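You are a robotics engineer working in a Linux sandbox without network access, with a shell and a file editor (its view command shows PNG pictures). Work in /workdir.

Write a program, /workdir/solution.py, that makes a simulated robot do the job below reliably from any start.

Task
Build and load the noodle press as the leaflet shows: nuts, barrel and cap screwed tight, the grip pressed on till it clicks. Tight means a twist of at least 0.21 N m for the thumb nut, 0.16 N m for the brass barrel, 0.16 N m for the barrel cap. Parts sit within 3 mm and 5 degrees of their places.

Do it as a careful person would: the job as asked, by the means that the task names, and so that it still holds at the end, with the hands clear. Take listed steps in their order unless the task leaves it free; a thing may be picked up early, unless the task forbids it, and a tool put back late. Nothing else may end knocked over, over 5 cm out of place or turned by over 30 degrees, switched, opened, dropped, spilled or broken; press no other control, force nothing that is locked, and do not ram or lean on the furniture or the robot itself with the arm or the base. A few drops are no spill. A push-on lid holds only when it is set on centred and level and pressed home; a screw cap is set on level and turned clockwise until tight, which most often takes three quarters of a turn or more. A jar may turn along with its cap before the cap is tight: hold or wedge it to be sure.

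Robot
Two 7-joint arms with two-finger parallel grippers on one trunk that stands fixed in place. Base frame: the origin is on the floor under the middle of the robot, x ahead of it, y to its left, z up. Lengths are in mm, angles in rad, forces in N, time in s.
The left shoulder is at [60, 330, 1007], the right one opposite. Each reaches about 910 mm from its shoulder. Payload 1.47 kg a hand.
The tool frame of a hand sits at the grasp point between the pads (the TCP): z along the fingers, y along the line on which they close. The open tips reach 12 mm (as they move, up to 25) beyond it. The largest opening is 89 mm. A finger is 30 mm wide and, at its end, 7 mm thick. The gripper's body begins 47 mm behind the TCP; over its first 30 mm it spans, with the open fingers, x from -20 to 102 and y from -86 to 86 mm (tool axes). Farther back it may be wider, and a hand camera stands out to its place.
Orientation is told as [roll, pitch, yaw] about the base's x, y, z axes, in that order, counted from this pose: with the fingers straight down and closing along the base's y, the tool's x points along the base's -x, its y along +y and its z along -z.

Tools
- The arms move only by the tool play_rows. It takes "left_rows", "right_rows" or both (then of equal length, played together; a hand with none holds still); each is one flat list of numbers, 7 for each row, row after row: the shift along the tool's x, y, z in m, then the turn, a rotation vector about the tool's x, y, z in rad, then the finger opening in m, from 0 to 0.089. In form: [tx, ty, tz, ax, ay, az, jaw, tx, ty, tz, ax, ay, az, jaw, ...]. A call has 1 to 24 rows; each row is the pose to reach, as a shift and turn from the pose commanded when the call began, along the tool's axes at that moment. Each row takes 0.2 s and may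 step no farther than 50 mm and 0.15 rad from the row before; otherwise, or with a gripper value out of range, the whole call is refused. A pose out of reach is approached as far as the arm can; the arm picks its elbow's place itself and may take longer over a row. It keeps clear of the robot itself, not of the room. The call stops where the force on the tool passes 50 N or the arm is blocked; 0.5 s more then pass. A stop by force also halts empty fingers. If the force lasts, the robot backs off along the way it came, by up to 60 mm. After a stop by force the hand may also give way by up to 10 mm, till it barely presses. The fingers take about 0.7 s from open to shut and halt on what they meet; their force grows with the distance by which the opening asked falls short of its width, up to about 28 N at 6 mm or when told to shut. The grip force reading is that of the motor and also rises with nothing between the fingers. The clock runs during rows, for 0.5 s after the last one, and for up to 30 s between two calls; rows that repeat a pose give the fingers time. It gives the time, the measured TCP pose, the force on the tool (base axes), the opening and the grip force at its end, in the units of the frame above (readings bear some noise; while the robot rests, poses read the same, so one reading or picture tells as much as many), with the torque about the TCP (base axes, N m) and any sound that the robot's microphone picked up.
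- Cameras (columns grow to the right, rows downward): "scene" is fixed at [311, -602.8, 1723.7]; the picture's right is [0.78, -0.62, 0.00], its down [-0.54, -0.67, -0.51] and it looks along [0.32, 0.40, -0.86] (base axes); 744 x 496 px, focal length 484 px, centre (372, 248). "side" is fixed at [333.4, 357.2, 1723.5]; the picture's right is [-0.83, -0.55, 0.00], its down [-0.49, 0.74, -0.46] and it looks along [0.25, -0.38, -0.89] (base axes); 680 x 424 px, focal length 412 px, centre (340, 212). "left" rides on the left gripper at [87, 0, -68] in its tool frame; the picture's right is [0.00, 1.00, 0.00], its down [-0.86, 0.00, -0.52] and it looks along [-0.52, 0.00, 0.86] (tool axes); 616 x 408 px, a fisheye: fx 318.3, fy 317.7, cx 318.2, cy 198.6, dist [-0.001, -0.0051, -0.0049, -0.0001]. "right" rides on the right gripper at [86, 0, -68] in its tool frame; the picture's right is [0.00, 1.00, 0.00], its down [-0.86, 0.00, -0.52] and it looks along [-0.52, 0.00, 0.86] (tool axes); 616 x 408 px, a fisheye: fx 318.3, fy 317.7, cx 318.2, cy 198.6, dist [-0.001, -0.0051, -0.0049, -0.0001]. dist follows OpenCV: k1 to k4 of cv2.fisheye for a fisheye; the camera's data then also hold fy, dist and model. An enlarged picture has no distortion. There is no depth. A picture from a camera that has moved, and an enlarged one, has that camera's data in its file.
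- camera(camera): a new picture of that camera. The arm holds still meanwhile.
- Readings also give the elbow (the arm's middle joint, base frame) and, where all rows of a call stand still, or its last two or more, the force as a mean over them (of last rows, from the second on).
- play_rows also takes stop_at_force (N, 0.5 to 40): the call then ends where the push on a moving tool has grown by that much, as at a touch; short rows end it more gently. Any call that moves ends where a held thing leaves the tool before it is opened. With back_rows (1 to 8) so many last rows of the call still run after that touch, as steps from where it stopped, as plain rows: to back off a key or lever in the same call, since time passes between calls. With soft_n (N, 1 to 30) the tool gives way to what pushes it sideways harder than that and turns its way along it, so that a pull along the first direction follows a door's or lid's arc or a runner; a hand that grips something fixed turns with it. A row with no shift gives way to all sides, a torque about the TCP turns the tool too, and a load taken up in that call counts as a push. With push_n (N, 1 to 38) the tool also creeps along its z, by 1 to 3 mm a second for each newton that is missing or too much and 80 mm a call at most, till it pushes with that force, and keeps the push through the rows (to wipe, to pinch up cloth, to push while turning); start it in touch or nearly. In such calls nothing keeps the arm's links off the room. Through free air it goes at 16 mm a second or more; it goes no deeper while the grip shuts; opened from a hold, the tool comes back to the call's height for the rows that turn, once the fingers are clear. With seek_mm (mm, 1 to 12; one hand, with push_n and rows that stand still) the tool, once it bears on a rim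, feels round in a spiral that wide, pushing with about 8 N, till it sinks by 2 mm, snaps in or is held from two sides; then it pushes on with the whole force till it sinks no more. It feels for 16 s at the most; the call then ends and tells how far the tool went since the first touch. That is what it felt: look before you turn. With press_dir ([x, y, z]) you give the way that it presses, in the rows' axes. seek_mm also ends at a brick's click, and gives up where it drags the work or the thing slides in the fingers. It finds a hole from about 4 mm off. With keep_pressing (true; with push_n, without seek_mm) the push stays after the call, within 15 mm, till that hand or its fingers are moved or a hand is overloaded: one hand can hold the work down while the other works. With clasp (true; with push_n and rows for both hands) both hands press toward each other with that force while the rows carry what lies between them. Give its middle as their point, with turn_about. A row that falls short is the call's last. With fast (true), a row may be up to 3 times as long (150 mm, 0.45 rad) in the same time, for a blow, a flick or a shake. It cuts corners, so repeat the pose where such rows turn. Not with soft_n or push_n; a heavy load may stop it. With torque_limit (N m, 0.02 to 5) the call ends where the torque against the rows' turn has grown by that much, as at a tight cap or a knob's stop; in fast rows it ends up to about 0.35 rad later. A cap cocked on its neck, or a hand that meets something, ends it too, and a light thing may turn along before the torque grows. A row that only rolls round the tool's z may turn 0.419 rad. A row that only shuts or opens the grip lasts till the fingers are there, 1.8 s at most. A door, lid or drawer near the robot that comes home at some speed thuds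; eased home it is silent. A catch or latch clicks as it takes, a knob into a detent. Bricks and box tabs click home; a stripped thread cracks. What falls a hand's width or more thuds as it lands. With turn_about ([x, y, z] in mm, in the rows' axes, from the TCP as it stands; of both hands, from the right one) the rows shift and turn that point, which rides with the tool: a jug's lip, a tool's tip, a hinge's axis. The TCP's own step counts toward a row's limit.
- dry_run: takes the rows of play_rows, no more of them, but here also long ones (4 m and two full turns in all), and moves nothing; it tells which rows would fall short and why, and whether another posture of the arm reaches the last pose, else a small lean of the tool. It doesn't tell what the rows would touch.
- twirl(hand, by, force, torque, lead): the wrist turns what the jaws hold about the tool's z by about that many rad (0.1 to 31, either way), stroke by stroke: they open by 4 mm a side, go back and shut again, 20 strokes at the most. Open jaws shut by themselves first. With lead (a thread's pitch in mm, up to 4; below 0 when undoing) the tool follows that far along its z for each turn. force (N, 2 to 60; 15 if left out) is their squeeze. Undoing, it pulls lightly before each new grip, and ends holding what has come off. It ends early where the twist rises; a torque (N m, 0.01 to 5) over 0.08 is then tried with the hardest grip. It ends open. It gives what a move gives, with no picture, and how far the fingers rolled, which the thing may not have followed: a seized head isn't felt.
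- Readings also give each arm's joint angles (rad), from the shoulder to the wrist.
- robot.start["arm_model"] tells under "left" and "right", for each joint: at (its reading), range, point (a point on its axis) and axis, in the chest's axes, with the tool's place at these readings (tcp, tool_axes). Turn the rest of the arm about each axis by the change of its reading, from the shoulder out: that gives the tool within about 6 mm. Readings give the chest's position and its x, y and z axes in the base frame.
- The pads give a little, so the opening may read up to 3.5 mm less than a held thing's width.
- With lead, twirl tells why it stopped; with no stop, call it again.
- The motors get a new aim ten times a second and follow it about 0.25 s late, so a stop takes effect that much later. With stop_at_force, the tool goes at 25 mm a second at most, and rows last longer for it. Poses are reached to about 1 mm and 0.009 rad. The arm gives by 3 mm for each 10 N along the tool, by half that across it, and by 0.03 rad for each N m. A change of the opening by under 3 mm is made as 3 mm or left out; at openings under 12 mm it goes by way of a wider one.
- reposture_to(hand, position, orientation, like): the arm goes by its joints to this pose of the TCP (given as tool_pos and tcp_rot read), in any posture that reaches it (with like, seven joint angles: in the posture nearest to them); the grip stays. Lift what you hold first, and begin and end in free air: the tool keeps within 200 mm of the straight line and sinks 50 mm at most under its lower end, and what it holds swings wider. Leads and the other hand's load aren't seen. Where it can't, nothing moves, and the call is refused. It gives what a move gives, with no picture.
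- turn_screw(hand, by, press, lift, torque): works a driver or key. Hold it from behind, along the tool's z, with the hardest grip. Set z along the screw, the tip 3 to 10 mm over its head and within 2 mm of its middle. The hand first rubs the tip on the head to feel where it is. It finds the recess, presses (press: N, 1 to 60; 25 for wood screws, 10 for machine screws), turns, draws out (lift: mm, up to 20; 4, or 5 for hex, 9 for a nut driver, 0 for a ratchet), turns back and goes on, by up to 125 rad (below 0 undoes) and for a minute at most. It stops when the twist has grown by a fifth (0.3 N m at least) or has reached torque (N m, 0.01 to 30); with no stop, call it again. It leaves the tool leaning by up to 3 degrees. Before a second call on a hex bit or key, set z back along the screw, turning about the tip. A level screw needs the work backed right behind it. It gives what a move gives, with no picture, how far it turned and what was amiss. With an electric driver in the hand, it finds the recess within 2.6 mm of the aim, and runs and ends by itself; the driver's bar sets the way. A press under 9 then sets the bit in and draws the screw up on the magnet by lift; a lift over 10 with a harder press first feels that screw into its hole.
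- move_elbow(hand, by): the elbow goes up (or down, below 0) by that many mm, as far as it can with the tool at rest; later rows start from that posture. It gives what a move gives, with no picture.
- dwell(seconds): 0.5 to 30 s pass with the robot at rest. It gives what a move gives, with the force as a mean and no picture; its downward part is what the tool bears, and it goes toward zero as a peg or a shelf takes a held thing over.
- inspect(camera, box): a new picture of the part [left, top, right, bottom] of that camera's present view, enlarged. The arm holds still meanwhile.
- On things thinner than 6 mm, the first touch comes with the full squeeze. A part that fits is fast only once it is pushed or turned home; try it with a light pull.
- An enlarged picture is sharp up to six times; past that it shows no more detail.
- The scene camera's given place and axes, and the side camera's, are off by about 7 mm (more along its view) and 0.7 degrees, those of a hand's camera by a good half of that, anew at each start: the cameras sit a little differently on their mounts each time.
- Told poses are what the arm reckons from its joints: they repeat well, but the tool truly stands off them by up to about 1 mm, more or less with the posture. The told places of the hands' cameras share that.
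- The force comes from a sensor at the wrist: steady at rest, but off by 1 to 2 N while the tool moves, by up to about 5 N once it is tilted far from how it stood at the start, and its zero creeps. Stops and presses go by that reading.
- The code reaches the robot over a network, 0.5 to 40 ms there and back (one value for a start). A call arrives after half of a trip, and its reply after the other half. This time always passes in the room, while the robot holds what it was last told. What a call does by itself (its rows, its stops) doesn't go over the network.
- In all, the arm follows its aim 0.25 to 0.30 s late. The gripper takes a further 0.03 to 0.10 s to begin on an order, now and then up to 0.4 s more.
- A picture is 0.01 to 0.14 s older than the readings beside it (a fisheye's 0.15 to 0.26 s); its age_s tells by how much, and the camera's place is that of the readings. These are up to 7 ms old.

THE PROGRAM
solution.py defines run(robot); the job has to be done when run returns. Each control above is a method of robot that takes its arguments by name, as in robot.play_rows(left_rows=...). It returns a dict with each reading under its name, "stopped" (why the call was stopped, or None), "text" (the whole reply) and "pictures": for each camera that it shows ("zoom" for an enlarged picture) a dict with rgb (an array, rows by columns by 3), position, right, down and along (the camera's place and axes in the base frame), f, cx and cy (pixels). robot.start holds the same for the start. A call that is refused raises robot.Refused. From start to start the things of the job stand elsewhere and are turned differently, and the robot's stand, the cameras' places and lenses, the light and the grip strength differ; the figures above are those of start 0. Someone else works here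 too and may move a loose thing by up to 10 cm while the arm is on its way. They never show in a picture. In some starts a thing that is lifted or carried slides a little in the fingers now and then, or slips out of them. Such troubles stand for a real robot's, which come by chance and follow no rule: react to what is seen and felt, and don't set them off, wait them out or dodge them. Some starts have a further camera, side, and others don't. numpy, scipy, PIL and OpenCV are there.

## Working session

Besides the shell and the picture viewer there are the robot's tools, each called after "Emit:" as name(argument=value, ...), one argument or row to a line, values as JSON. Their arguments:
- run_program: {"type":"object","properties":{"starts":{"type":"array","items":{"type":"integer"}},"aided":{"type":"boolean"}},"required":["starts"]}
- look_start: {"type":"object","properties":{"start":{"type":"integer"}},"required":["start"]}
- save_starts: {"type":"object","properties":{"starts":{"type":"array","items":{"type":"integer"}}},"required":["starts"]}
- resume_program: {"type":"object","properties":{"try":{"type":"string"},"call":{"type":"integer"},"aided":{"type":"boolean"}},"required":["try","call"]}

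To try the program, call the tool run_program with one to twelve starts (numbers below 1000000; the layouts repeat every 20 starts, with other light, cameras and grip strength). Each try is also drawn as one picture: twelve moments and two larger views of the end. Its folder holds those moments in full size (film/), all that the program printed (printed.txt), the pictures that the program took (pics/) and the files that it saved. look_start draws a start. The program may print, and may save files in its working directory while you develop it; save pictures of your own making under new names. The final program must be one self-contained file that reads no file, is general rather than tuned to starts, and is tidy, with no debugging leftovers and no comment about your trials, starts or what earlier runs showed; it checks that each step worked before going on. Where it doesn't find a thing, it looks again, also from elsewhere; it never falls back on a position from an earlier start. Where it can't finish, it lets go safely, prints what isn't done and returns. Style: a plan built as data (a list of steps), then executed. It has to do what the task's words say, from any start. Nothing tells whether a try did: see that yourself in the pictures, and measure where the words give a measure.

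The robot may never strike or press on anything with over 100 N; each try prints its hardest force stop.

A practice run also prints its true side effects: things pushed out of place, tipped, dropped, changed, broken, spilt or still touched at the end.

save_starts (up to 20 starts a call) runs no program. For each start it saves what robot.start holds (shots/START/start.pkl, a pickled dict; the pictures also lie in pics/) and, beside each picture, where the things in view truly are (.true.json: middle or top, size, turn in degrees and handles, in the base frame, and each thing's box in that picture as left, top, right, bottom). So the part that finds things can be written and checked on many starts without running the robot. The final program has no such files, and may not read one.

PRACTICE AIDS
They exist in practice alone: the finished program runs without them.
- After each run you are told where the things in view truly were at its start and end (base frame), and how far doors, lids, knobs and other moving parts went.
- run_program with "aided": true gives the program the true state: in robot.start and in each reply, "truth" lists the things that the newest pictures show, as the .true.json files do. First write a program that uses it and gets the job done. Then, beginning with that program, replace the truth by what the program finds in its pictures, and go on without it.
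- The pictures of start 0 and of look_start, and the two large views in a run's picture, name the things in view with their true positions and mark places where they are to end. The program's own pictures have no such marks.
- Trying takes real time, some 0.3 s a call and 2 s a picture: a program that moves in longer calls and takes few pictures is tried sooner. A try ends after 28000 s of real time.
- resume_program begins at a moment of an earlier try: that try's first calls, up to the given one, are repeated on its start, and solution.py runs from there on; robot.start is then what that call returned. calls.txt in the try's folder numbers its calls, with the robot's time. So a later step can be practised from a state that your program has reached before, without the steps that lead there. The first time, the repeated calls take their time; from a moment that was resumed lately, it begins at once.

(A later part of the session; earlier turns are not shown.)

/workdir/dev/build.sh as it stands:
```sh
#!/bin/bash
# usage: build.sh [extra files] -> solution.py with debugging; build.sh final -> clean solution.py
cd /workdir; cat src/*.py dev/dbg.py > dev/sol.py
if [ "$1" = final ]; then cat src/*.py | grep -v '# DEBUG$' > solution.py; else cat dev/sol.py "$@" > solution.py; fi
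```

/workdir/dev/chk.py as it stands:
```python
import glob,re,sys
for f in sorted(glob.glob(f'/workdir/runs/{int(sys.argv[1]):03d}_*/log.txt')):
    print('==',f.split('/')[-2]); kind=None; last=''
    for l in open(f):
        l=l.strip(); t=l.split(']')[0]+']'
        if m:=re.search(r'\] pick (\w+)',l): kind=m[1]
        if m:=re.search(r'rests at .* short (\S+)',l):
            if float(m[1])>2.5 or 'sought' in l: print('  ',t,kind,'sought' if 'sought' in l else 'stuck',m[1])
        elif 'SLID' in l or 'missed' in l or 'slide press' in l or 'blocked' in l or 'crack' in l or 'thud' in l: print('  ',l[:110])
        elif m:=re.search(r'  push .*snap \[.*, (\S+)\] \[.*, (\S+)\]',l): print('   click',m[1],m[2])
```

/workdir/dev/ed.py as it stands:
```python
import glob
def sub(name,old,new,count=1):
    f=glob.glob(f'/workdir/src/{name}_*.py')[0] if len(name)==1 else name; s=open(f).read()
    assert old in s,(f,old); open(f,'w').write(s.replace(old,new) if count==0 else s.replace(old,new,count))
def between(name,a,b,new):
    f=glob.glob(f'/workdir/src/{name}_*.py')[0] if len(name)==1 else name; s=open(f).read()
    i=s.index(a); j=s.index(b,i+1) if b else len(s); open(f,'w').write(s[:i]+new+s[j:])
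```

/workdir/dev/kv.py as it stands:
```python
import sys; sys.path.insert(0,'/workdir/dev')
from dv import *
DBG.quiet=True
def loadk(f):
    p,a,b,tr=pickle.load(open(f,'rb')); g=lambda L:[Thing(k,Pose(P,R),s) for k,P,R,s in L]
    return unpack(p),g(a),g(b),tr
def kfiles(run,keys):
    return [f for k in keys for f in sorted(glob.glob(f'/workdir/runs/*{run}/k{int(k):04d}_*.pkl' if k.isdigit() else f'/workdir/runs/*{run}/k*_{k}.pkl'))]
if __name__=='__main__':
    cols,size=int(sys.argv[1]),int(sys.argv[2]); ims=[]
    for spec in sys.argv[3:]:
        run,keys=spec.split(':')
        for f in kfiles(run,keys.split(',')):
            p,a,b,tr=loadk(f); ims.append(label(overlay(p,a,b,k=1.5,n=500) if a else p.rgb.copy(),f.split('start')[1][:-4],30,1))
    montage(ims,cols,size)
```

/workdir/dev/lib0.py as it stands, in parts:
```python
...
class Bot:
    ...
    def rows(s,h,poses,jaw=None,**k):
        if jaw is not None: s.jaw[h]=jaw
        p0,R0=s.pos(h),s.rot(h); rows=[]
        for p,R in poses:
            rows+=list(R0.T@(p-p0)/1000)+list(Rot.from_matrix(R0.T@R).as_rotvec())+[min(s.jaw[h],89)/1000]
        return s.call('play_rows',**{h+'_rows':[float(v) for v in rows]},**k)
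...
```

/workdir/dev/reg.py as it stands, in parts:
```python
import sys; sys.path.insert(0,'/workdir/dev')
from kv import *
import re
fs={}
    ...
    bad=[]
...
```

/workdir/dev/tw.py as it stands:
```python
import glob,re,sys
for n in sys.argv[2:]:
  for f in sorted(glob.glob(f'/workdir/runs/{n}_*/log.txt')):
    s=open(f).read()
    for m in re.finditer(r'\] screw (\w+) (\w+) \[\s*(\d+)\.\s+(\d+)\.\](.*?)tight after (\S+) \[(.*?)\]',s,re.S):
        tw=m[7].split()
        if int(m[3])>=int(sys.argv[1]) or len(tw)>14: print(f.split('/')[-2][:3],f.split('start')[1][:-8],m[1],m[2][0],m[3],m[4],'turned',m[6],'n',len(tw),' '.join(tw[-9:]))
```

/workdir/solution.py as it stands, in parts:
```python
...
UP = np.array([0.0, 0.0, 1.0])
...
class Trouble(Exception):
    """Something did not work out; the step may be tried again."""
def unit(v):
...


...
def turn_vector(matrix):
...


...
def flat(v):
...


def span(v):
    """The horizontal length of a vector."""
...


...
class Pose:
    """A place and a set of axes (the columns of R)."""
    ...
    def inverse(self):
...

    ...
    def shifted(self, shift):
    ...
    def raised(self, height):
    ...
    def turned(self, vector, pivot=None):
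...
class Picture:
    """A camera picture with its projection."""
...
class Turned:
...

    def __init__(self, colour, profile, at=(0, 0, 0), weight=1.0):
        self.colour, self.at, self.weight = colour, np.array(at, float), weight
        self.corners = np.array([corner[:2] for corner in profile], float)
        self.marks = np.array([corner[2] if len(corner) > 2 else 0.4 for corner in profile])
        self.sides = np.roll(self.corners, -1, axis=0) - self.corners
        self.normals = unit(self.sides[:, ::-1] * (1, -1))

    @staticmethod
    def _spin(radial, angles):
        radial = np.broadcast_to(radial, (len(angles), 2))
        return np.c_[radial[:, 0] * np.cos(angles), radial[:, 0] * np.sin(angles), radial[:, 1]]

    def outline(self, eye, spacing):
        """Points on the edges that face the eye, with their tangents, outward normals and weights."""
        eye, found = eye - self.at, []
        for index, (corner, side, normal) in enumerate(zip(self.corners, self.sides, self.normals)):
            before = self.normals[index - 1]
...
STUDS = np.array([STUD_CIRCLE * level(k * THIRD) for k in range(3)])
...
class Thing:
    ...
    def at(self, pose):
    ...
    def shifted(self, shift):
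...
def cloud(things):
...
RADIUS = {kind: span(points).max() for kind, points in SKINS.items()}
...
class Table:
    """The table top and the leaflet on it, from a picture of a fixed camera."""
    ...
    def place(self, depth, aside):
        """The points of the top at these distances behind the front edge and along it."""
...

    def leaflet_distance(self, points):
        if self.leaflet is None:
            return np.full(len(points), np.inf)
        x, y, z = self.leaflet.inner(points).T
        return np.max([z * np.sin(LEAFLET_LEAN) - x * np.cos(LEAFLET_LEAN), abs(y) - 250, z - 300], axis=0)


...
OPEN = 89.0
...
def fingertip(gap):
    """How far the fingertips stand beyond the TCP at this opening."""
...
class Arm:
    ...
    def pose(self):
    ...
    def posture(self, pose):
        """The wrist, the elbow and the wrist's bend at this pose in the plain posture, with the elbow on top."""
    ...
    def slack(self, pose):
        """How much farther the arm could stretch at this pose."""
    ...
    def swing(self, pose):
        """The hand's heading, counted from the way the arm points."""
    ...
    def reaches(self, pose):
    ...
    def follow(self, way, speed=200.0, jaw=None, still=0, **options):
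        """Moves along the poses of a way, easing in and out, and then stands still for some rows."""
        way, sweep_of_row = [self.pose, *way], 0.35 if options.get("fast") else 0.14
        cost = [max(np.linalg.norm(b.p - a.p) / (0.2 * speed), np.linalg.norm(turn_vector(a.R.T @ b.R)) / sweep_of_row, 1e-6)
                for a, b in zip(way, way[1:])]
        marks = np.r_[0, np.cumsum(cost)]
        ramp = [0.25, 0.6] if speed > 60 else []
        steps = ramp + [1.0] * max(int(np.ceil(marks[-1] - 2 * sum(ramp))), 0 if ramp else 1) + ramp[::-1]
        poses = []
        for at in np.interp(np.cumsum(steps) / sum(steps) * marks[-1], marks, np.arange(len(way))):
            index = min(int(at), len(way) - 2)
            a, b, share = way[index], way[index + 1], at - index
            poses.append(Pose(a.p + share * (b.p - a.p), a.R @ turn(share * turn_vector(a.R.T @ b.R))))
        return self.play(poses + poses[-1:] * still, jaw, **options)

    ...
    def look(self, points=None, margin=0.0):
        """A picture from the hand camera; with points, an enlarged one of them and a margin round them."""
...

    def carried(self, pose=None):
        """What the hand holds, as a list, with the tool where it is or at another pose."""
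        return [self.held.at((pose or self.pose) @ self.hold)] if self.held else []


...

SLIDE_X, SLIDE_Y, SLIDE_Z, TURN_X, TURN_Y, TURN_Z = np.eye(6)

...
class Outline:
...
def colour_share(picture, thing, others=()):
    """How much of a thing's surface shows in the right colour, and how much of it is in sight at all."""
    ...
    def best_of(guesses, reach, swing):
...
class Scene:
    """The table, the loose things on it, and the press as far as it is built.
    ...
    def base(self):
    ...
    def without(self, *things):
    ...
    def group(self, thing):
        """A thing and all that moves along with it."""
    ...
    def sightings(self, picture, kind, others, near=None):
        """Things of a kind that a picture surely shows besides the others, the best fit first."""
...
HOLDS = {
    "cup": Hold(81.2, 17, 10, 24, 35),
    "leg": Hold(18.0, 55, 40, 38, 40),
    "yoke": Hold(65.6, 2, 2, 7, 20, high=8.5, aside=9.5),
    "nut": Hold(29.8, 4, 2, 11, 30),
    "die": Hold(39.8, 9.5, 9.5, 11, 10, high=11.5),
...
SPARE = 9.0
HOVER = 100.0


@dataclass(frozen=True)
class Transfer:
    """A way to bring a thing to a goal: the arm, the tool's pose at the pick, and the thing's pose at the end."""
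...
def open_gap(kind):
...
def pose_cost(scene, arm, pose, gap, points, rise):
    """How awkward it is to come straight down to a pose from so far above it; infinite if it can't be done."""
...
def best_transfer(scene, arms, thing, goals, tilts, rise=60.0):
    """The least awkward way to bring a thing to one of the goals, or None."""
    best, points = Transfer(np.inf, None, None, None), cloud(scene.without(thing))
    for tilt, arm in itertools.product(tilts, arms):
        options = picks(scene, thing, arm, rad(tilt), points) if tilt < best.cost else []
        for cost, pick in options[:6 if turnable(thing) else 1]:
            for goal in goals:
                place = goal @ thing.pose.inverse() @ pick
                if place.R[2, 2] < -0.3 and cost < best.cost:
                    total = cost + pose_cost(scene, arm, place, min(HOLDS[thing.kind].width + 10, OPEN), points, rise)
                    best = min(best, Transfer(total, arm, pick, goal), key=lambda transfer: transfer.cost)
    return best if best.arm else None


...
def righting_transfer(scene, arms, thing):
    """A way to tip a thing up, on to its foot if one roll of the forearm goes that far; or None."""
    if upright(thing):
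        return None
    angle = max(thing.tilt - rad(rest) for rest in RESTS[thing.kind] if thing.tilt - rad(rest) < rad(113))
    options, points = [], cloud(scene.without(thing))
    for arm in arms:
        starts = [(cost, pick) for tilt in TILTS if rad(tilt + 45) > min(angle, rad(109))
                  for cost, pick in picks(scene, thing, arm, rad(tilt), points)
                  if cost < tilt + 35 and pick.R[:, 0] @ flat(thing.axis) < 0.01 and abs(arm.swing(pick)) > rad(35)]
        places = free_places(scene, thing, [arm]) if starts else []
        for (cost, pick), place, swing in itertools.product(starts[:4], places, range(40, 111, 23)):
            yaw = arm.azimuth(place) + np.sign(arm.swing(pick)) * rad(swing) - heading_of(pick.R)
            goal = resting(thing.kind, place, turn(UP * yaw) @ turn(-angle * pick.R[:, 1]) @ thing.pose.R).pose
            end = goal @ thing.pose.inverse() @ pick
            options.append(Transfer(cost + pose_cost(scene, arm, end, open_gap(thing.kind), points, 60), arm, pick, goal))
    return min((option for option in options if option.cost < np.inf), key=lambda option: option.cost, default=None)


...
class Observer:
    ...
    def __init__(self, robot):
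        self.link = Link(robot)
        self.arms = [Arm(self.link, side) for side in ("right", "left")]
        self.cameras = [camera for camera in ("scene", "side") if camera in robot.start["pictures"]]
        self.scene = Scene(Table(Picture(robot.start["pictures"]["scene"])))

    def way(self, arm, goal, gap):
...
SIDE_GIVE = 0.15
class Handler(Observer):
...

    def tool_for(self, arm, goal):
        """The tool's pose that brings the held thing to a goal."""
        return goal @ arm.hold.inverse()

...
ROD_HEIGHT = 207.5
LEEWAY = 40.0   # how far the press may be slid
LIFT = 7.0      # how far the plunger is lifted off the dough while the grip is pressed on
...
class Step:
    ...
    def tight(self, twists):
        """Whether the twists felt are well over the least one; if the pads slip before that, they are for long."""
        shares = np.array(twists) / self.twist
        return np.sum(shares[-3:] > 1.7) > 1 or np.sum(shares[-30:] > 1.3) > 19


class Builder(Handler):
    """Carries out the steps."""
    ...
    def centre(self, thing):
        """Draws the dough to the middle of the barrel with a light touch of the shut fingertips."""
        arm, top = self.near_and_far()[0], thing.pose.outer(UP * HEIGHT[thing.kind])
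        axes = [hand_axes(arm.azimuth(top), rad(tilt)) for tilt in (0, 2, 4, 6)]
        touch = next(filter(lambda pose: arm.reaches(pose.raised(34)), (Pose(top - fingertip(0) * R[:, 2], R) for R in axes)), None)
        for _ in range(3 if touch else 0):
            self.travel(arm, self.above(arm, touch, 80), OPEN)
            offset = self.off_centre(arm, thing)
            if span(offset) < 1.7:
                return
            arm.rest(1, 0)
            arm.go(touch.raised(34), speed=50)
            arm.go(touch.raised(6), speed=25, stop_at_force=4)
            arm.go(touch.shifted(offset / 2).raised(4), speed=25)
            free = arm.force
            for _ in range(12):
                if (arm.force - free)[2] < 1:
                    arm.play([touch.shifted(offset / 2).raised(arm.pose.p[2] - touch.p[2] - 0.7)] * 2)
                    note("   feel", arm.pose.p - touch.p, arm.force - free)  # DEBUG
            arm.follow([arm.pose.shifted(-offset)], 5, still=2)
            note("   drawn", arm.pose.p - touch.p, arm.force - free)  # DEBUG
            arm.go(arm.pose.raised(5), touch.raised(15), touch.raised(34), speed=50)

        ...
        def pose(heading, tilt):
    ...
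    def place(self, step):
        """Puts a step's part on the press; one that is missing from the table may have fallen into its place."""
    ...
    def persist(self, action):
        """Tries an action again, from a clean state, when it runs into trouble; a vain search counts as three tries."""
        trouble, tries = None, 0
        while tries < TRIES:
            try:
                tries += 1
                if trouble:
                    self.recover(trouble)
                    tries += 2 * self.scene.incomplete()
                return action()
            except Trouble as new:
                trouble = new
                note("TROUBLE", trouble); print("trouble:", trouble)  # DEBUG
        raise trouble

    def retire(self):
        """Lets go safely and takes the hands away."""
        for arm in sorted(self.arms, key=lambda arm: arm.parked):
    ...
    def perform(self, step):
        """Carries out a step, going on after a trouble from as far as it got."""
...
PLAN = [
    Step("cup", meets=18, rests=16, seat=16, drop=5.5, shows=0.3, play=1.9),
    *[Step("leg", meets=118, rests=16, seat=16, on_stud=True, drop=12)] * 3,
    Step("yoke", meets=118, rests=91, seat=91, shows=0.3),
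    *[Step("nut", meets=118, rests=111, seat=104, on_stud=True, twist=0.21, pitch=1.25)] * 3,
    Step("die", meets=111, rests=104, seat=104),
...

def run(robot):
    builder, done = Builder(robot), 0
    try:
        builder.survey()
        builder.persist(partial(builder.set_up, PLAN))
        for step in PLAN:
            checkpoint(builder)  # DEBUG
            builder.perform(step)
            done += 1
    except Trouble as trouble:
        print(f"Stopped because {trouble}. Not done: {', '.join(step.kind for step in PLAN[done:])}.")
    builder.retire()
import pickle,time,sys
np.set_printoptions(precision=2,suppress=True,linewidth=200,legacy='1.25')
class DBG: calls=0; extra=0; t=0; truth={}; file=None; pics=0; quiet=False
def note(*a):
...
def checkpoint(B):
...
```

```bash
cd /workdir; python dev/chk.py 42 | cut -c1-120 | tr '\n' ';' | sed 's/==/\n==/g; s/  */ /g'; echo; python dev/tw.py 0 042 | awk '{printf "%s:%s/%s ",$3,$8,$NF}'; echo; grep -B75 'TROUBLE the leg' runs/042_start219/log.txt | grep 'pick\|leg\|rack' | cut -c1-120 | tail -42
```

```text
== 042_start211; [278 509s] missed [1.89 5.94 0.53] [-0.01 0. -0.01] None [-1.8 -2.6 0.3]; [607 1053s] > play_rows heard: thud | stopped in row 11 (right hand): the held thing left the tool; the com; [607 1053s] missed [ -3.07 -14.18 -29.09] [-0. 0. -0.02] stopped in row 11 (right hand): the held thing; click -10.5 12.6;
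== 042_start212; click -17.7 19.7;
== 042_start213; [549 1003s] SLID barrel [ 0.38 0.81 -1.26] 0.72; click -14.5 16.1;
== 042_start214; [27 52s] slide press 21 [ 0. 40. 0.]; [125 203s] SLID leg [-1.98 -0.58 -0.45] 0.79; [130 208s] SLID leg [-1.23 0.43 0.28] 0.81; [162 252s] yoke stuck 26.1; [177 267s] yoke stuck 23.3; [178 272s] yoke sought -1.4; click 9.7 -10.5;
== 042_start215; click -16.0 18.9;
== 042_start216; [458 840s] missed [ 7. -2.27 1.52] [ 0.01 0.01 -0. ] None [-0.3 0.8 -0.2]; [463 855s] missed [6.33 3.59 0.53] [-0.02 0.01 -0.01] None [ 0. 0.3 -0.1]; [468 868s] missed [5.14 1.31 1.2 ] [-0.01 0.01 -0.01] None [-0.1 0.3 -0.3]; click -18.1 17.2;
== 042_start217; [37 55s] slide press 20 [ 8.8 32.84 0. ]; [660 1066s] SLID cap [ 0.88 0.16 -0.74] 0.78; click 12.2 -12.6;
== 042_start218; [58 110s] cup stuck 3.3; click -13.5 11.5;
== 042_start219; [29 57s] slide press 60 [ -4.14 -15.45 0. ]; click -13.6 13.8;
== 042_start220; [196 316s] SLID nut [-0.97 1.9 -0.87] 0.81; [331 626s] missed [-3.12 -5.23 1.16] [ 0.01 -0. 0.01] None [-0.6 -0.2 -0.1]; [523 933s] SLID barrel [-0.09 0.31 -2.39] 0.53; click -13.0 11.8;
nut:40.4/0.53 nut:39.9/0.47 nut:39.2/0.49 barrel:15.7/0.29 cap:15.6/0.3 nut:38.5/0.44 nut:38.4/0.43 nut:39.1/0.48 barrel:15.7/0.29 cap:15.7/0.29 nut:38.6/0.37 nut:38.0/0.38 nut:38.5/0.45 barrel:15.7/0.3 cap:15.6/0.3 nut:38.1/0.41 nut:38.4/0.47 nut:38.7/0.51 barrel:15.7/0.31 cap:15.7/0.3 nut:38.8/0.37 nut:39.0/0.57 nut:38.8/0.62 barrel:15.7/0.27 cap:15.9/0.7 nut:38.0/0.39 nut:38.4/0.39 nut:43.3/0.41 barrel:15.8/0.29 cap:15.6/0.3 nut:38.0/0.4 nut:38.3/0.4 nut:38.6/0.43 barrel:15.6/0.3 cap:15.7/0.3 nut:38.2/0.45 nut:38.3/0.44 nut:39.2/0.5 barrel:15.8/0.4 cap:15.7/0.29 nut:38.5/0.44 nut:39.1/0.41 nut:39.0/0.51 barrel:15.6/0.29 cap:15.6/0.28 nut:38.4/0.45 nut:39.2/0.46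 nut:39.1/0.51 barrel:15.7/0.29 cap:15.6/0.29 
[126 251s]   update leg [-0.7 -1.7] 0.75
[126 251s]   update leg [ 1.5 -1.3] 0.72
[126 251s]   update leg [ 0.4 -1.7] 0.7
[127 251s]   examine leg 0.81 [0.51, 0.54, 0.81] 0 
[128 251s]   measure leg [-0.3 -0.1] 0.8 
[130 255s]   measure leg [-0.4  0.4] 0.82 
[132 258s]   grasp leg gap 16.4 grip 28.0 force [ 0.5 -0.2 -0.1] off [0.36 0.29 0.17]
[134 260s]   hold leg gap 16.4 
[139 264s]   hold leg gap 16.4 
[154 286s]   confirm leg [-0.32 -0.44] 0.78 
[154 286s] pick leg left cost 39 swing, tilt [40. 25.]
[156 291s]   update rack [-0.5  0.5] 0.58
[156 291s]   update leg [ 0.1 -0.4] 0.66
[156 291s]   update leg [-0.1  0.2] 0.66
[157 291s]   examine leg 0.77 [0.45, 0.42, 0.77] 0 
[158 291s]   measure leg [-0.2 -0.4] 0.76 
[158 291s] pick leg right cost 39 swing, tilt [ 0. 25.]
[164 312s]   update rack [1.1 1. ] 0.66
[164 312s]   update leg [-1.2 -0.6] 0.73
[164 312s]   update leg [-0.3  0. ] 0.54
[165 312s]   examine leg 0.74 [0.37, 0.46, 0.74] 0 
[166 312s]   measure leg [-0.3 -0.7] 0.73 
[166 312s] pick leg left cost 40 swing, tilt [40. 25.]
[171 329s]   update rack [-0.6 -0.4] 0.78
[171 329s]   update leg [-0.2 -0. ] 0.68
[171 329s]   update leg [-0.2  0.5] 0.63
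[172 329s]   examine leg 0.76 [0.45, 0.46, 0.77] 0 
[173 329s]   measure leg [ 0.2 -0.5] 0.76 
[173 329s] pick leg right cost 39 swing, tilt [ 0. 25.]
[178 347s]   update rack [0.6 0.9] 0.8
[178 347s]   update leg [ 0.2 -0.2] 0.7
[178 347s]   update leg [0.1 0.2] 0.62
[179 347s]   examine leg 0.73 [0.37, 0.4, 0.73] 0 
[180 347s]   measure leg [-0.2 -0.8] 0.74 
[180 347s] pick leg left cost 40 swing, tilt [40. 25.]
[185 364s]   update rack [ 0.6 -0. ] 0.74
[185 364s]   update leg [-0.1 -0.1] 0.69
[185 364s]   update leg [-0.3  1. ] 0.66
[186 364s]   examine leg 0.77 [0.42, 0.48, 0.77] 0 
[187 364s]   measure leg [-0.8 -1.3] 0.76 
[187 364s] TROUBLE the leg does not stay in its place
```

```bash
cd /workdir && awk '/screw cap/,/tight after/' runs/042_start215/log.txt | grep 'screw\|stroke' | tail -3 | cut -c1-200; for f in runs/04[012]*/log.txt; do echo -n "$(echo $f | cut -c6-17): "; grep 'off centre' $f | sed -E 's/.*centre (\[[^]]*\]) (\S+) (\S+).*/\1 \2 \3;/' | tr -d '\n' | tr -s ' '; echo; done
```

```text
[792 1286s]   stroke 2.79 gap 55.1 push [-4.5 -1.6  0.5] [-11.5  -4.    0. ] twist 0.04 []
[800 1300s]   stroke 1.94 gap 55.1 push [-8.2 -3.3  2.3] [ 2.6  0.1 -0.5] twist 0.69 [0.   0.26 0.24 0.42 0.69]
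[805 1307s]   stroke 0.04 gap 55.1 push [0.4 0.6 0. ] [ 3.9  1.8 -0.3] twist 0.7 [0.   0.59 0.7 ]
040_start201: [2.02 2.11] 0.56 0.68;[0.36 0.58] 0.53 0.56;
040_start202: [1.08 2.1 ] 0.57 0.91;[0.69 1.78] 0.58 0.91;[1.04 1.2 ] 0.57 0.91;
040_start203: [ 0.34 -1.11] 0.59 0.88;
040_start204: [-1.98 0.91] 0.58 0.87;[-0.07 0.52] 0.58 0.92;
040_start205: [-2.66 0.9 ] 0.51 0.54;[-0.82 -0.53] 0.56 0.5;
040_start206: [-1.91 1.87] 0.53 0.83;[-0.56 0.78] 0.54 0.89;
040_start207: 
040_start208: [-0.87 -1.54] 0.54 0.91;[ 0.44 -0.98] 0.55 0.92;
040_start209: [-1.33 2.33] 0.54 0.86;[-0.33 0.63] 0.55 0.9;
040_start210: 
041_start204: [-1.42 2.05] 0.57 0.87;[0.99 0.92] 0.57 0.91;
042_start211: [ 0.87 -2.27] 0.54 0.84;[ 0.28 -1.36] 0.54 0.89;
042_start212: [-2.78 1.11] 0.54 0.83;[-0.45 0.75] 0.56 0.88;
042_start213: [-0.61 -0.55] 0.54 0.93;
042_start214: [0.49 2.5 ] 0.55 0.88;[0.59 1.74] 0.53 0.89;[1.05 0.38] 0.5 0.89;
042_start215: [-0.67 -0.83] 0.49 0.61;
042_start216: [-1.81 1.86] 0.53 0.9;[-0.81 0.3 ] 0.52 0.91;
042_start217: [0.92 2.12] 0.54 0.88;[1.07 1.69] 0.55 0.88;[1.09 1.58] 0.55 0.87;
042_start218: [ 0.12 -2.91] 0.55 0.9;[ 0.25 -2.17] 0.56 0.91;[ 0.12 -1.76] 0.55 0.92;
042_start219: [-0.75 2.48] 0.56 0.89;[-0.26 1.93] 0.52 0.92;[-0.31 1.46] 0.56 0.92;
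042_start220: [-0.99 1.36] 0.6 0.92;
```

```bash
cd /workdir/dev && export OMP_NUM_THREADS=1 && python - <<'E'
from ed import *
sub('h','''HOVER = 100.0
''','''HOVER = 100.0
CHANGE_OF_ARM = 8.0
''')
sub('h','''                    total = cost + pose_cost(scene, arm, place, min(HOLDS[thing.kind].width + 10, OPEN), points, rise)
''','''                    total = cost + CHANGE_OF_ARM * arm.parked + pose_cost(scene, arm, place, gap, points, rise)
''')
sub('h','''    best, points = Transfer(np.inf, None, None, None), cloud(scene.without(thing))
''','''    best, points = Transfer(np.inf, None, None, None), cloud(scene.without(thing))
    gap = min(HOLDS[thing.kind].width + 10, OPEN)
''')
sub('h','''            options.append(Transfer(cost + pose_cost(scene, arm, end, open_gap(thing.kind), points, 60), arm, pick, goal))
''','''            total = cost + CHANGE_OF_ARM * arm.parked + pose_cost(scene, arm, end, open_gap(thing.kind), points, 60)
            options.append(Transfer(total, arm, pick, goal))
''')
sub('k','''        """Whether the twists felt are well over the least one; if the pads slip before that, they are for long."""
        shares = np.array(twists) / self.twist
        return np.sum(shares[-3:] > 1.7) > 1 or np.sum(shares[-30:] > 1.3) > 19
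''','''        """Whether the last twists felt are surely over the least one: the smaller the excess, the more it takes."""
        shares = np.array(twists) / self.twist
        return any(np.sum(shares[-among:] > share) >= count for share, count, among in TIGHT)
''')
sub('k','''LEEWAY = 40.0 ''','''# A part is tight when so many times its least twist is felt so often among so many last readings.
TIGHT = ((2.4, 1, 1), (1.7, 2, 3), (1.3, 20, 30))
LEEWAY = 40.0 ''')
sub('k','''            if span(offset) < 1.7:''','''            if span(offset) < 1.5:''')
sub('k','''arm.pose.shifted(-offset)], 5''','''arm.pose.shifted(-offset - 0.8 * unit(offset))], 5''')
E
./build.sh final; cd ..; python -c "import solution"; wc -l solution.py; awk 'length>120{print NR": "length}' solution.py | tr '\n' ' '; grep -n "DEBUG\|note(\|keep(\|truly\|checkpoint\|open(\|pickle" solution.py; cat > dev/unused.py <<'E'
import ast,re,collections
s=open('/workdir/solution.py').read(); t=ast.parse(s)
words=collections.Counter(re.findall(r'\w+',s))
for n in ast.walk(t):
    if isinstance(n,(ast.FunctionDef,ast.ClassDef)) and words[n.name]<2: print('unused def',n.name)
    if isinstance(n,(ast.Import,ast.ImportFrom)):
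        for a in n.names:
            if words[a.asname or a.name]<2: print('unused import',a.name)
    if isinstance(n,ast.FunctionDef):
        st={x.id for x in ast.walk(n) if isinstance(x,ast.Name) and isinstance(x.ctx,ast.Store)}|{a.arg for a in n.args.args}
        ld={x.id for x in ast.walk(n) if isinstance(x,ast.Name) and isinstance(x.ctx,ast.Load)}
        if st-ld-{'_'}: print('unused local',n.name,st-ld-{'_'})
for n in t.body:
    if isinstance(n,ast.Assign):
        for x in ast.walk(n):
            if isinstance(x,ast.Name) and isinstance(x.ctx,ast.Store) and words[x.id]<2: print('unused const',x.id)
E
python dev/unused.py
```

```text
2230 solution.py
328: 122 332: 124 345: 122 570: 121 662: 126 696: 125 815: 128 873: 126 881: 121 1018: 126 1174: 123 1193: 123 1332: 125 1386: 121 1482: 128 1514: 124 1653: 121 1677: 124 1809: 124 1823: 121 1953: 123 2005: 121 2043: 132 892:    Gives that error in tool axes, the thing where it truly is, and the mean miss that is left, in mm.
1512:        """Finds how a hand camera truly sits, from views all round the base or, if that is too far, another thing."""
unused def __matmul__
unused local tool_for {'self'}
unused local slide_press {'reply'}
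unused const TURN_X
unused const TURN_Y
```

```bash
cd /workdir && awk 'length>120{print NR": "$0}' solution.py; grep -n "tool_for" solution.py | wc -l; grep -n "reply = arm.follow" solution.py
```

```text
328:     "yoke": [Turned("red", [(16.2, 0), (31.8, 0), (32.8, 1), (32.8, 13), (20.5, 13, 0), (20.5, 12.8, 0.2), (16.2, 12.8)]),
332:     "nut": [Turned("black", [(4.3, 1.3, 1), (5.8, 0), (8.6, 0, 0.7), (8.8, 5), (13.9, 5), (14.9, 6), (14.9, 15), (13.9, 16),
345:     "grip": [Turned("brown", [(0, 12), (4.3, 12, 0), (4.3, 0, 1), (14, 0), (14, 13), (22, 15), (22, 25, 0.1), (14, 31, 0),
570:             grid = np.dstack(np.meshgrid(np.arange(left * times, right * times), np.arange(top * times, bottom * times)))
662:         return self.slack(pose) > 0 and span(self.posture(pose).wrist - self.shoulder) > 190 and abs(self.swing(pose)) < swing
696:         cost = [max(np.linalg.norm(b.p - a.p) / (0.2 * speed), np.linalg.norm(turn_vector(a.R.T @ b.R)) / sweep_of_row, 1e-6)
815:         part, whole = (np.linalg.det(self.across.T * weights @ self.across) for weights in (self.weights * found, self.weights))
873:             step = np.linalg.solve(slopes.T * weights @ slopes + stiffness, slopes.T @ (weights * offsets) - stiffness @ gone)
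881:     """A held thing where a close-up shows it; a slide between the fingers is believed only if it fits clearly better."""
1018:             leaning = best_of([leaning, *(leaning.at(leaning.pose.turned(lean * hinge, leaning.middle)) for hinge in hinges)],
1174:             found = self.sightings(picture, thing.kind, [*self.without(*gone, *self.group(thing)), *carried], thing.middle)
1193:         return (np.linalg.norm(np.maximum(beyond, 0), axis=2) + np.minimum(beyond.max(2), 0)).min(initial=min(30, *spaces))
1332:     costs = np.where(room > 22, 2 * np.maximum(70 - room, 0), np.inf) + np.maximum(210 - span(places - scene.base.middle), 0)
1386: CALIBRATION_VIEWS = ((140, 0, 100, 0, 0), (140, 0, 0, 0, 0), (70, 0, 0, 10, 0), (0, 25, 20, 60, 90), (0, 25, 0, 40, -70),
1482:         top, spots = (table.place(*np.meshgrid(depths, np.arange(table.ends[0] + step / 2, table.ends[1], step))).reshape(-1, 3)
1514:         thing = min([scene.base, *(thing for thing in scene.loose if thing.kind in ("yoke", "cup", "cap", "dough", "nut"))],
1653:         return arm.gap > 0.45 * hold.width and (not hold.jaw or colour_share(arm.look(thing.points, 12), thing)[0] > 0.4)
1677:             stopped = arm.follow([target], 25 if 8 < above < firm else 8, stop_at_force=5 if above < firm else 3)["stopped"]
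1809:         places = [place for place in (STUDS if step.on_stud else [np.zeros(3)]) if all(span(place - t) > 20 for t in taken)]
1823:         """The costs and poses in which the edges of the shut fingers touch the base's rim, to push it along a course."""
1953:             pose = self.tool_for(arm, goal).shifted(self.aim_off[step.kind] + 1.2 * bool(attempt) * level(attempt * THIRD))
2005:         thing.pose = thing.pose.shifted(0.4 * SIDE_GIVE * flat(push + arm.force - free)).raised(-min(lead * angle, left))
2043:         touch = next(filter(lambda pose: arm.reaches(pose.raised(34)), (Pose(top - fingertip(0) * R[:, 2], R) for R in axes)), None)
7
1851:                reply = arm.follow([touch.shifted(distance * course)], 25, still=2, stop_at_force=30)
```

```bash
cd /workdir/dev && export OMP_NUM_THREADS=1 && cp -r ../src ../src_042 && python - <<'E'
from ed import *
sub('b','''(32.8, 13), (20.5, 13, 0), (20.5, 12.8, 0.2), (16.2, 12.8)]),''','''(32.8, 13), (20.5, 13, 0), (20.5, 12.8, 0.2),
                            (16.2, 12.8)]),''')
sub('b','''(14.9, 6), (14.9, 15), (13.9, 16),
                             (4.3, 16, 1)])],''','''(14.9, 6), (14.9, 15),
                             (13.9, 16), (4.3, 16, 1)])],''')
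sub('b','''(22, 15), (22, 25, 0.1), (14, 31, 0),
                              (0, 31)])],''','''(22, 15), (22, 25, 0.1),
                              (14, 31, 0), (0, 31)])],''')
sub('d','''np.meshgrid(np.arange(left * times, right * times), np.arange(top * times, bottom * times))''','''np.meshgrid(range(left * times, right * times), range(top * times, bottom * times))''')
sub('d','''        return self.slack(pose) > 0 and span(self.posture(pose).wrist - self.shoulder) > 190 and abs(self.swing(pose)) < swing
''','''        unfolded = span(self.posture(pose).wrist - self.shoulder) > 190
        return self.slack(pose) > 0 and unfolded and abs(self.swing(pose)) < swing
''')
sub('d','''        way, sweep_of_row = [self.pose, *way], 0.35 if options.get("fast") else 0.14
        cost = [max(np.linalg.norm(b.p - a.p) / (0.2 * speed), np.linalg.norm(turn_vector(a.R.T @ b.R)) / sweep_of_row, 1e-6)
''','''        way, row_shift, row_turn = [self.pose, *way], 0.2 * speed, 0.35 if options.get("fast") else 0.14
        cost = [max(np.linalg.norm(b.p - a.p) / row_shift, np.linalg.norm(turn_vector(a.R.T @ b.R)) / row_turn, 1e-6)
''')
sub('d','''    def carried(self, pose=None):''','''    def tool_for(self, goal):
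        """The tool's pose that brings the held thing to a goal."""
        return goal @ self.hold.inverse()

    def carried(self, pose=None):''')
between('j','''    def tool_for(self, arm, goal):''','''    @staticmethod
    def lower''','')
sub('j','self.tool_for(arm, ','arm.tool_for(',0); sub('k','self.tool_for(arm, ','arm.tool_for(',0)
sub('e','''SLIDE_X, SLIDE_Y, SLIDE_Z, TURN_X, TURN_Y, TURN_Z = np.eye(6)''','''SLIDE_X, SLIDE_Y, SLIDE_Z, TURN_Z = np.eye(6)[[0, 1, 2, 5]]''')
sub('e','''(np.linalg.det(self.across.T * weights @ self.across) for weights in (self.weights * found, self.weights))''','''(np.linalg.det(self.across.T * (self.weights * share) @ self.across) for share in (found, 1))''')
sub('e','''            step = np.linalg.solve(slopes.T * weights @ slopes + stiffness, slopes.T @ (weights * offsets) - stiffness @ gone)
''','''            pull = slopes.T @ (weights * offsets) - stiffness @ gone
            step = np.linalg.solve(slopes.T * weights @ slopes + stiffness, pull)
''')
sub('e','''a slide between the fingers is believed only''','''a slide in the fingers is believed only''')
sub('f','''            leaning = best_of([leaning, *(leaning.at(leaning.pose.turned(lean * hinge, leaning.middle)) for hinge in hinges)],
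                              8, 0.25)
''','''            tipped = [leaning.at(leaning.pose.turned(lean * hinge, leaning.middle)) for hinge in hinges]
            leaning = best_of([leaning, *tipped], 8, 0.25)
''')
sub('g','''            found = self.sightings(picture, thing.kind, [*self.without(*gone, *self.group(thing)), *carried], thing.middle)
''','''            others = [*self.without(*gone, *self.group(thing)), *carried]
            found = self.sightings(picture, thing.kind, others, thing.middle)
''')
sub('g','''        return (np.linalg.norm(np.maximum(beyond, 0), axis=2) + np.minimum(beyond.max(2), 0)).min(initial=min(30, *spaces))
''','''        distances = np.linalg.norm(np.maximum(beyond, 0), axis=2) + np.minimum(beyond.max(2), 0)
        return distances.min(initial=min(30, *spaces))
''')
sub('h','''np.inf) + np.maximum(210 - span(places - scene.base.middle), 0)
''','''np.inf)
    costs += np.maximum(210 - span(places - scene.base.middle), 0)
''')
sub('i','''(0, 25, 20, 60, 90), (0, 25, 0, 40, -70),
                     (-70,''','''(0, 25, 20, 60, 90),
                     (0, 25, 0, 40, -70), (-70,''')
sub('i','''        top, spots = (table.place(*np.meshgrid(depths, np.arange(table.ends[0] + step / 2, table.ends[1], step))).reshape(-1, 3)
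                      for depths, step in ((np.arange(10, 480, 30), 30), ([80, 220, 350], 170)))
''','''        top, spots = table.rows(np.arange(10, 480, 30), 30), table.rows([80, 220, 350], 170)
''')
sub('c','''    def leaflet_distance(self''','''    def rows(self, depths, step):
        """The points of the top at these distances behind the front edge, a step apart all along it."""
        asides = np.arange(self.ends[0] + step / 2, self.ends[1], step)
        return self.place(*np.meshgrid(depths, asides)).reshape(-1, 3)

    def leaflet_distance(self''')
sub('i','''        thing = min([scene.base, *(thing for thing in scene.loose if thing.kind in ("yoke", "cup", "cap", "dough", "nut"))],
                    key=lambda thing: max(span(thing.middle - arm.shoulder) - 690, 0) - RADIUS[thing.kind])
''','''        marks = [scene.base, *(thing for thing in scene.loose if thing.kind in ("yoke", "cup", "cap", "dough", "nut"))]
        thing = min(marks, key=lambda mark: max(span(mark.middle - arm.shoulder) - 690, 0) - RADIUS[mark.kind])
''')
sub('i','''        self.scene = Scene(Table(Picture(robot.start["pictures"]["scene"])))
''','''        self.scene = Scene(self.find_table(Picture(robot.start["pictures"]["scene"])))

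    def find_table(self, first):
        """The table, from a first picture or else from new ones of the fixed cameras."""
        for picture in itertools.chain([first], map(self.link.view, self.cameras)):
            with suppress(Trouble):
                return Table(picture)
        raise Trouble("the table is nowhere to be seen")
''')
sub('j','''        return arm.gap > 0.45 * hold.width and (not hold.jaw or colour_share(arm.look(thing.points, 12), thing)[0] > 0.4)
''','''        apart = arm.gap > 0.45 * hold.width
        return apart and (not hold.jaw or colour_share(arm.look(thing.points, 12), thing)[0] > 0.4)
''')
sub('j','''            stopped = arm.follow([target], 25 if 8 < above < firm else 8, stop_at_force=5 if above < firm else 3)["stopped"]
''','''            speed, limit = 25 if 8 < above < firm else 8, 5 if above < firm else 3
            stopped = arm.follow([target], speed, stop_at_force=limit)["stopped"]
''')
sub('k','''        places = [place for place in (STUDS if step.on_stud else [np.zeros(3)]) if all(span(place - t) > 20 for t in taken)]
        return [Pose(place + UP * step.seat) for place in places]
''','''        places = STUDS if step.on_stud else [np.zeros(3)]
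        return [Pose(place + UP * step.seat) for place in places if all(span(place - other) > 20 for other in taken)]
''')
sub('k','''the edges of the shut fingers touch the base's rim, to push it along a course''','''the shut fingers touch the base's rim, to push it along a course''')
sub('k','''                reply = arm.follow([touch.shifted(distance * course)], 25, still=2, stop_at_force=30)
                note("  pushed", arm.pose.p - touch.p, arm.force, reply["stopped"])''','''                arm.follow([touch.shifted(distance * course)], 25, still=2, stop_at_force=30)
                note("  pushed", arm.pose.p - touch.p, arm.force)''')
sub('k','''        thing.pose = thing.pose.shifted(0.4 * SIDE_GIVE * flat(push + arm.force - free)).raised(-min(lead * angle, left))
''','''        felt = 0.4 * SIDE_GIVE * flat(push + arm.force - free)
        thing.pose = thing.pose.shifted(felt).raised(-min(lead * angle, left))
''')
sub('k','''        touch = next(filter(lambda pose: arm.reaches(pose.raised(34)), (Pose(top - fingertip(0) * R[:, 2], R) for R in axes)), None)
''','''        touches = [Pose(top - fingertip(0) * R[:, 2], R) for R in axes]
        touch = next((pose for pose in touches if arm.reaches(pose.raised(34))), None)
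''')
sub('k','''                note("TROUBLE", trouble); print("trouble:", trouble)  # DEBUG
''','''                note("TROUBLE", trouble); print("trouble:", trouble)  # DEBUG
            except (ValueError, np.linalg.LinAlgError) as error:
                trouble = Trouble(f"what was seen gave nothing to go on ({error})")
                __import__("traceback").print_exc(file=sys.stdout)  # DEBUG
''')
between('l','def run(robot):',None,'''def run(robot):
    builder, done = None, 0
    try:
        builder = Builder(robot)
        builder.persist(builder.survey)
        builder.persist(partial(builder.set_up, PLAN))
        for step in PLAN:
            checkpoint(builder)  # DEBUG
            builder.perform(step)
            done += 1
    except Trouble as trouble:
        print(f"Stopped because {trouble}. Not done: {', '.join(step.kind for step in PLAN[done:])}.")
    if builder:
        builder.retire()
''')
E
./build.sh final; cd ..; python -c "import solution"; awk 'length>120{print NR": "$0}' solution.py; python dev/unused.py; cd dev; python reg.py 201 212; cat plan.py | head -5; timeout 300 python plan.py 19 2>&1 | tail -18 | cut -c1-150
```

```text
unused def __matmul__
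201 2 missing [] false [('base', 999, 0.47), ('yoke', 999, 0.5), ('rack', 999, 0.46), ('leg', 999, 0.71), ('leg', 999, 0.69), ('leg', 999, 0.68), ('cup', 999, 0.52), ('barrel', 999, 0.55), ('cap', 999, 0.46), ('dough', 999, 0.52), ('plunger', 999, 0.63), ('die', 999, 0.46), ('nut', 999, 0.82), ('nut', 999, 0.81), ('nut', 999, 0.8), ('grip', 999, 0.89)] 19s
212 1 missing [] false [('base', 999, 0.65), ('yoke', 999, 0.77), ('rack', 999, 0.76), ('leg', 999, 0.8), ('leg', 999, 0.78), ('leg', 999, 0.73), ('cup', 999, 0.82), ('barrel', 999, 0.69), ('cap', 999, 0.8), ('dough', 999, 0.91), ('plunger', 999, 0.8), ('die', 999, 0.66), ('grip', 999, 0.86), ('nut', 999, 0.79), ('nut', 999, 0.79), ('nut', 999, 0.76)] 11s
import sys; sys.path.insert(0,'/workdir/dev')
from mos import *
DBG.quiet=True
class Rb: pass
def desc(tr,t):
19  [ do:r35/109do] | [ cu:r30/49cu] le:r25/39 le:l25/39 nu~r10:140 [ ba:r0/61(sw60,99)ba] [ ba:r50/55(sw-98,-49)ba] 21s
```

```bash
cd /workdir && dev/build.sh final && python -c "import solution" && cp solution.py dev/final_043.py && cp -r src src_043
```

```text
(no output)
```

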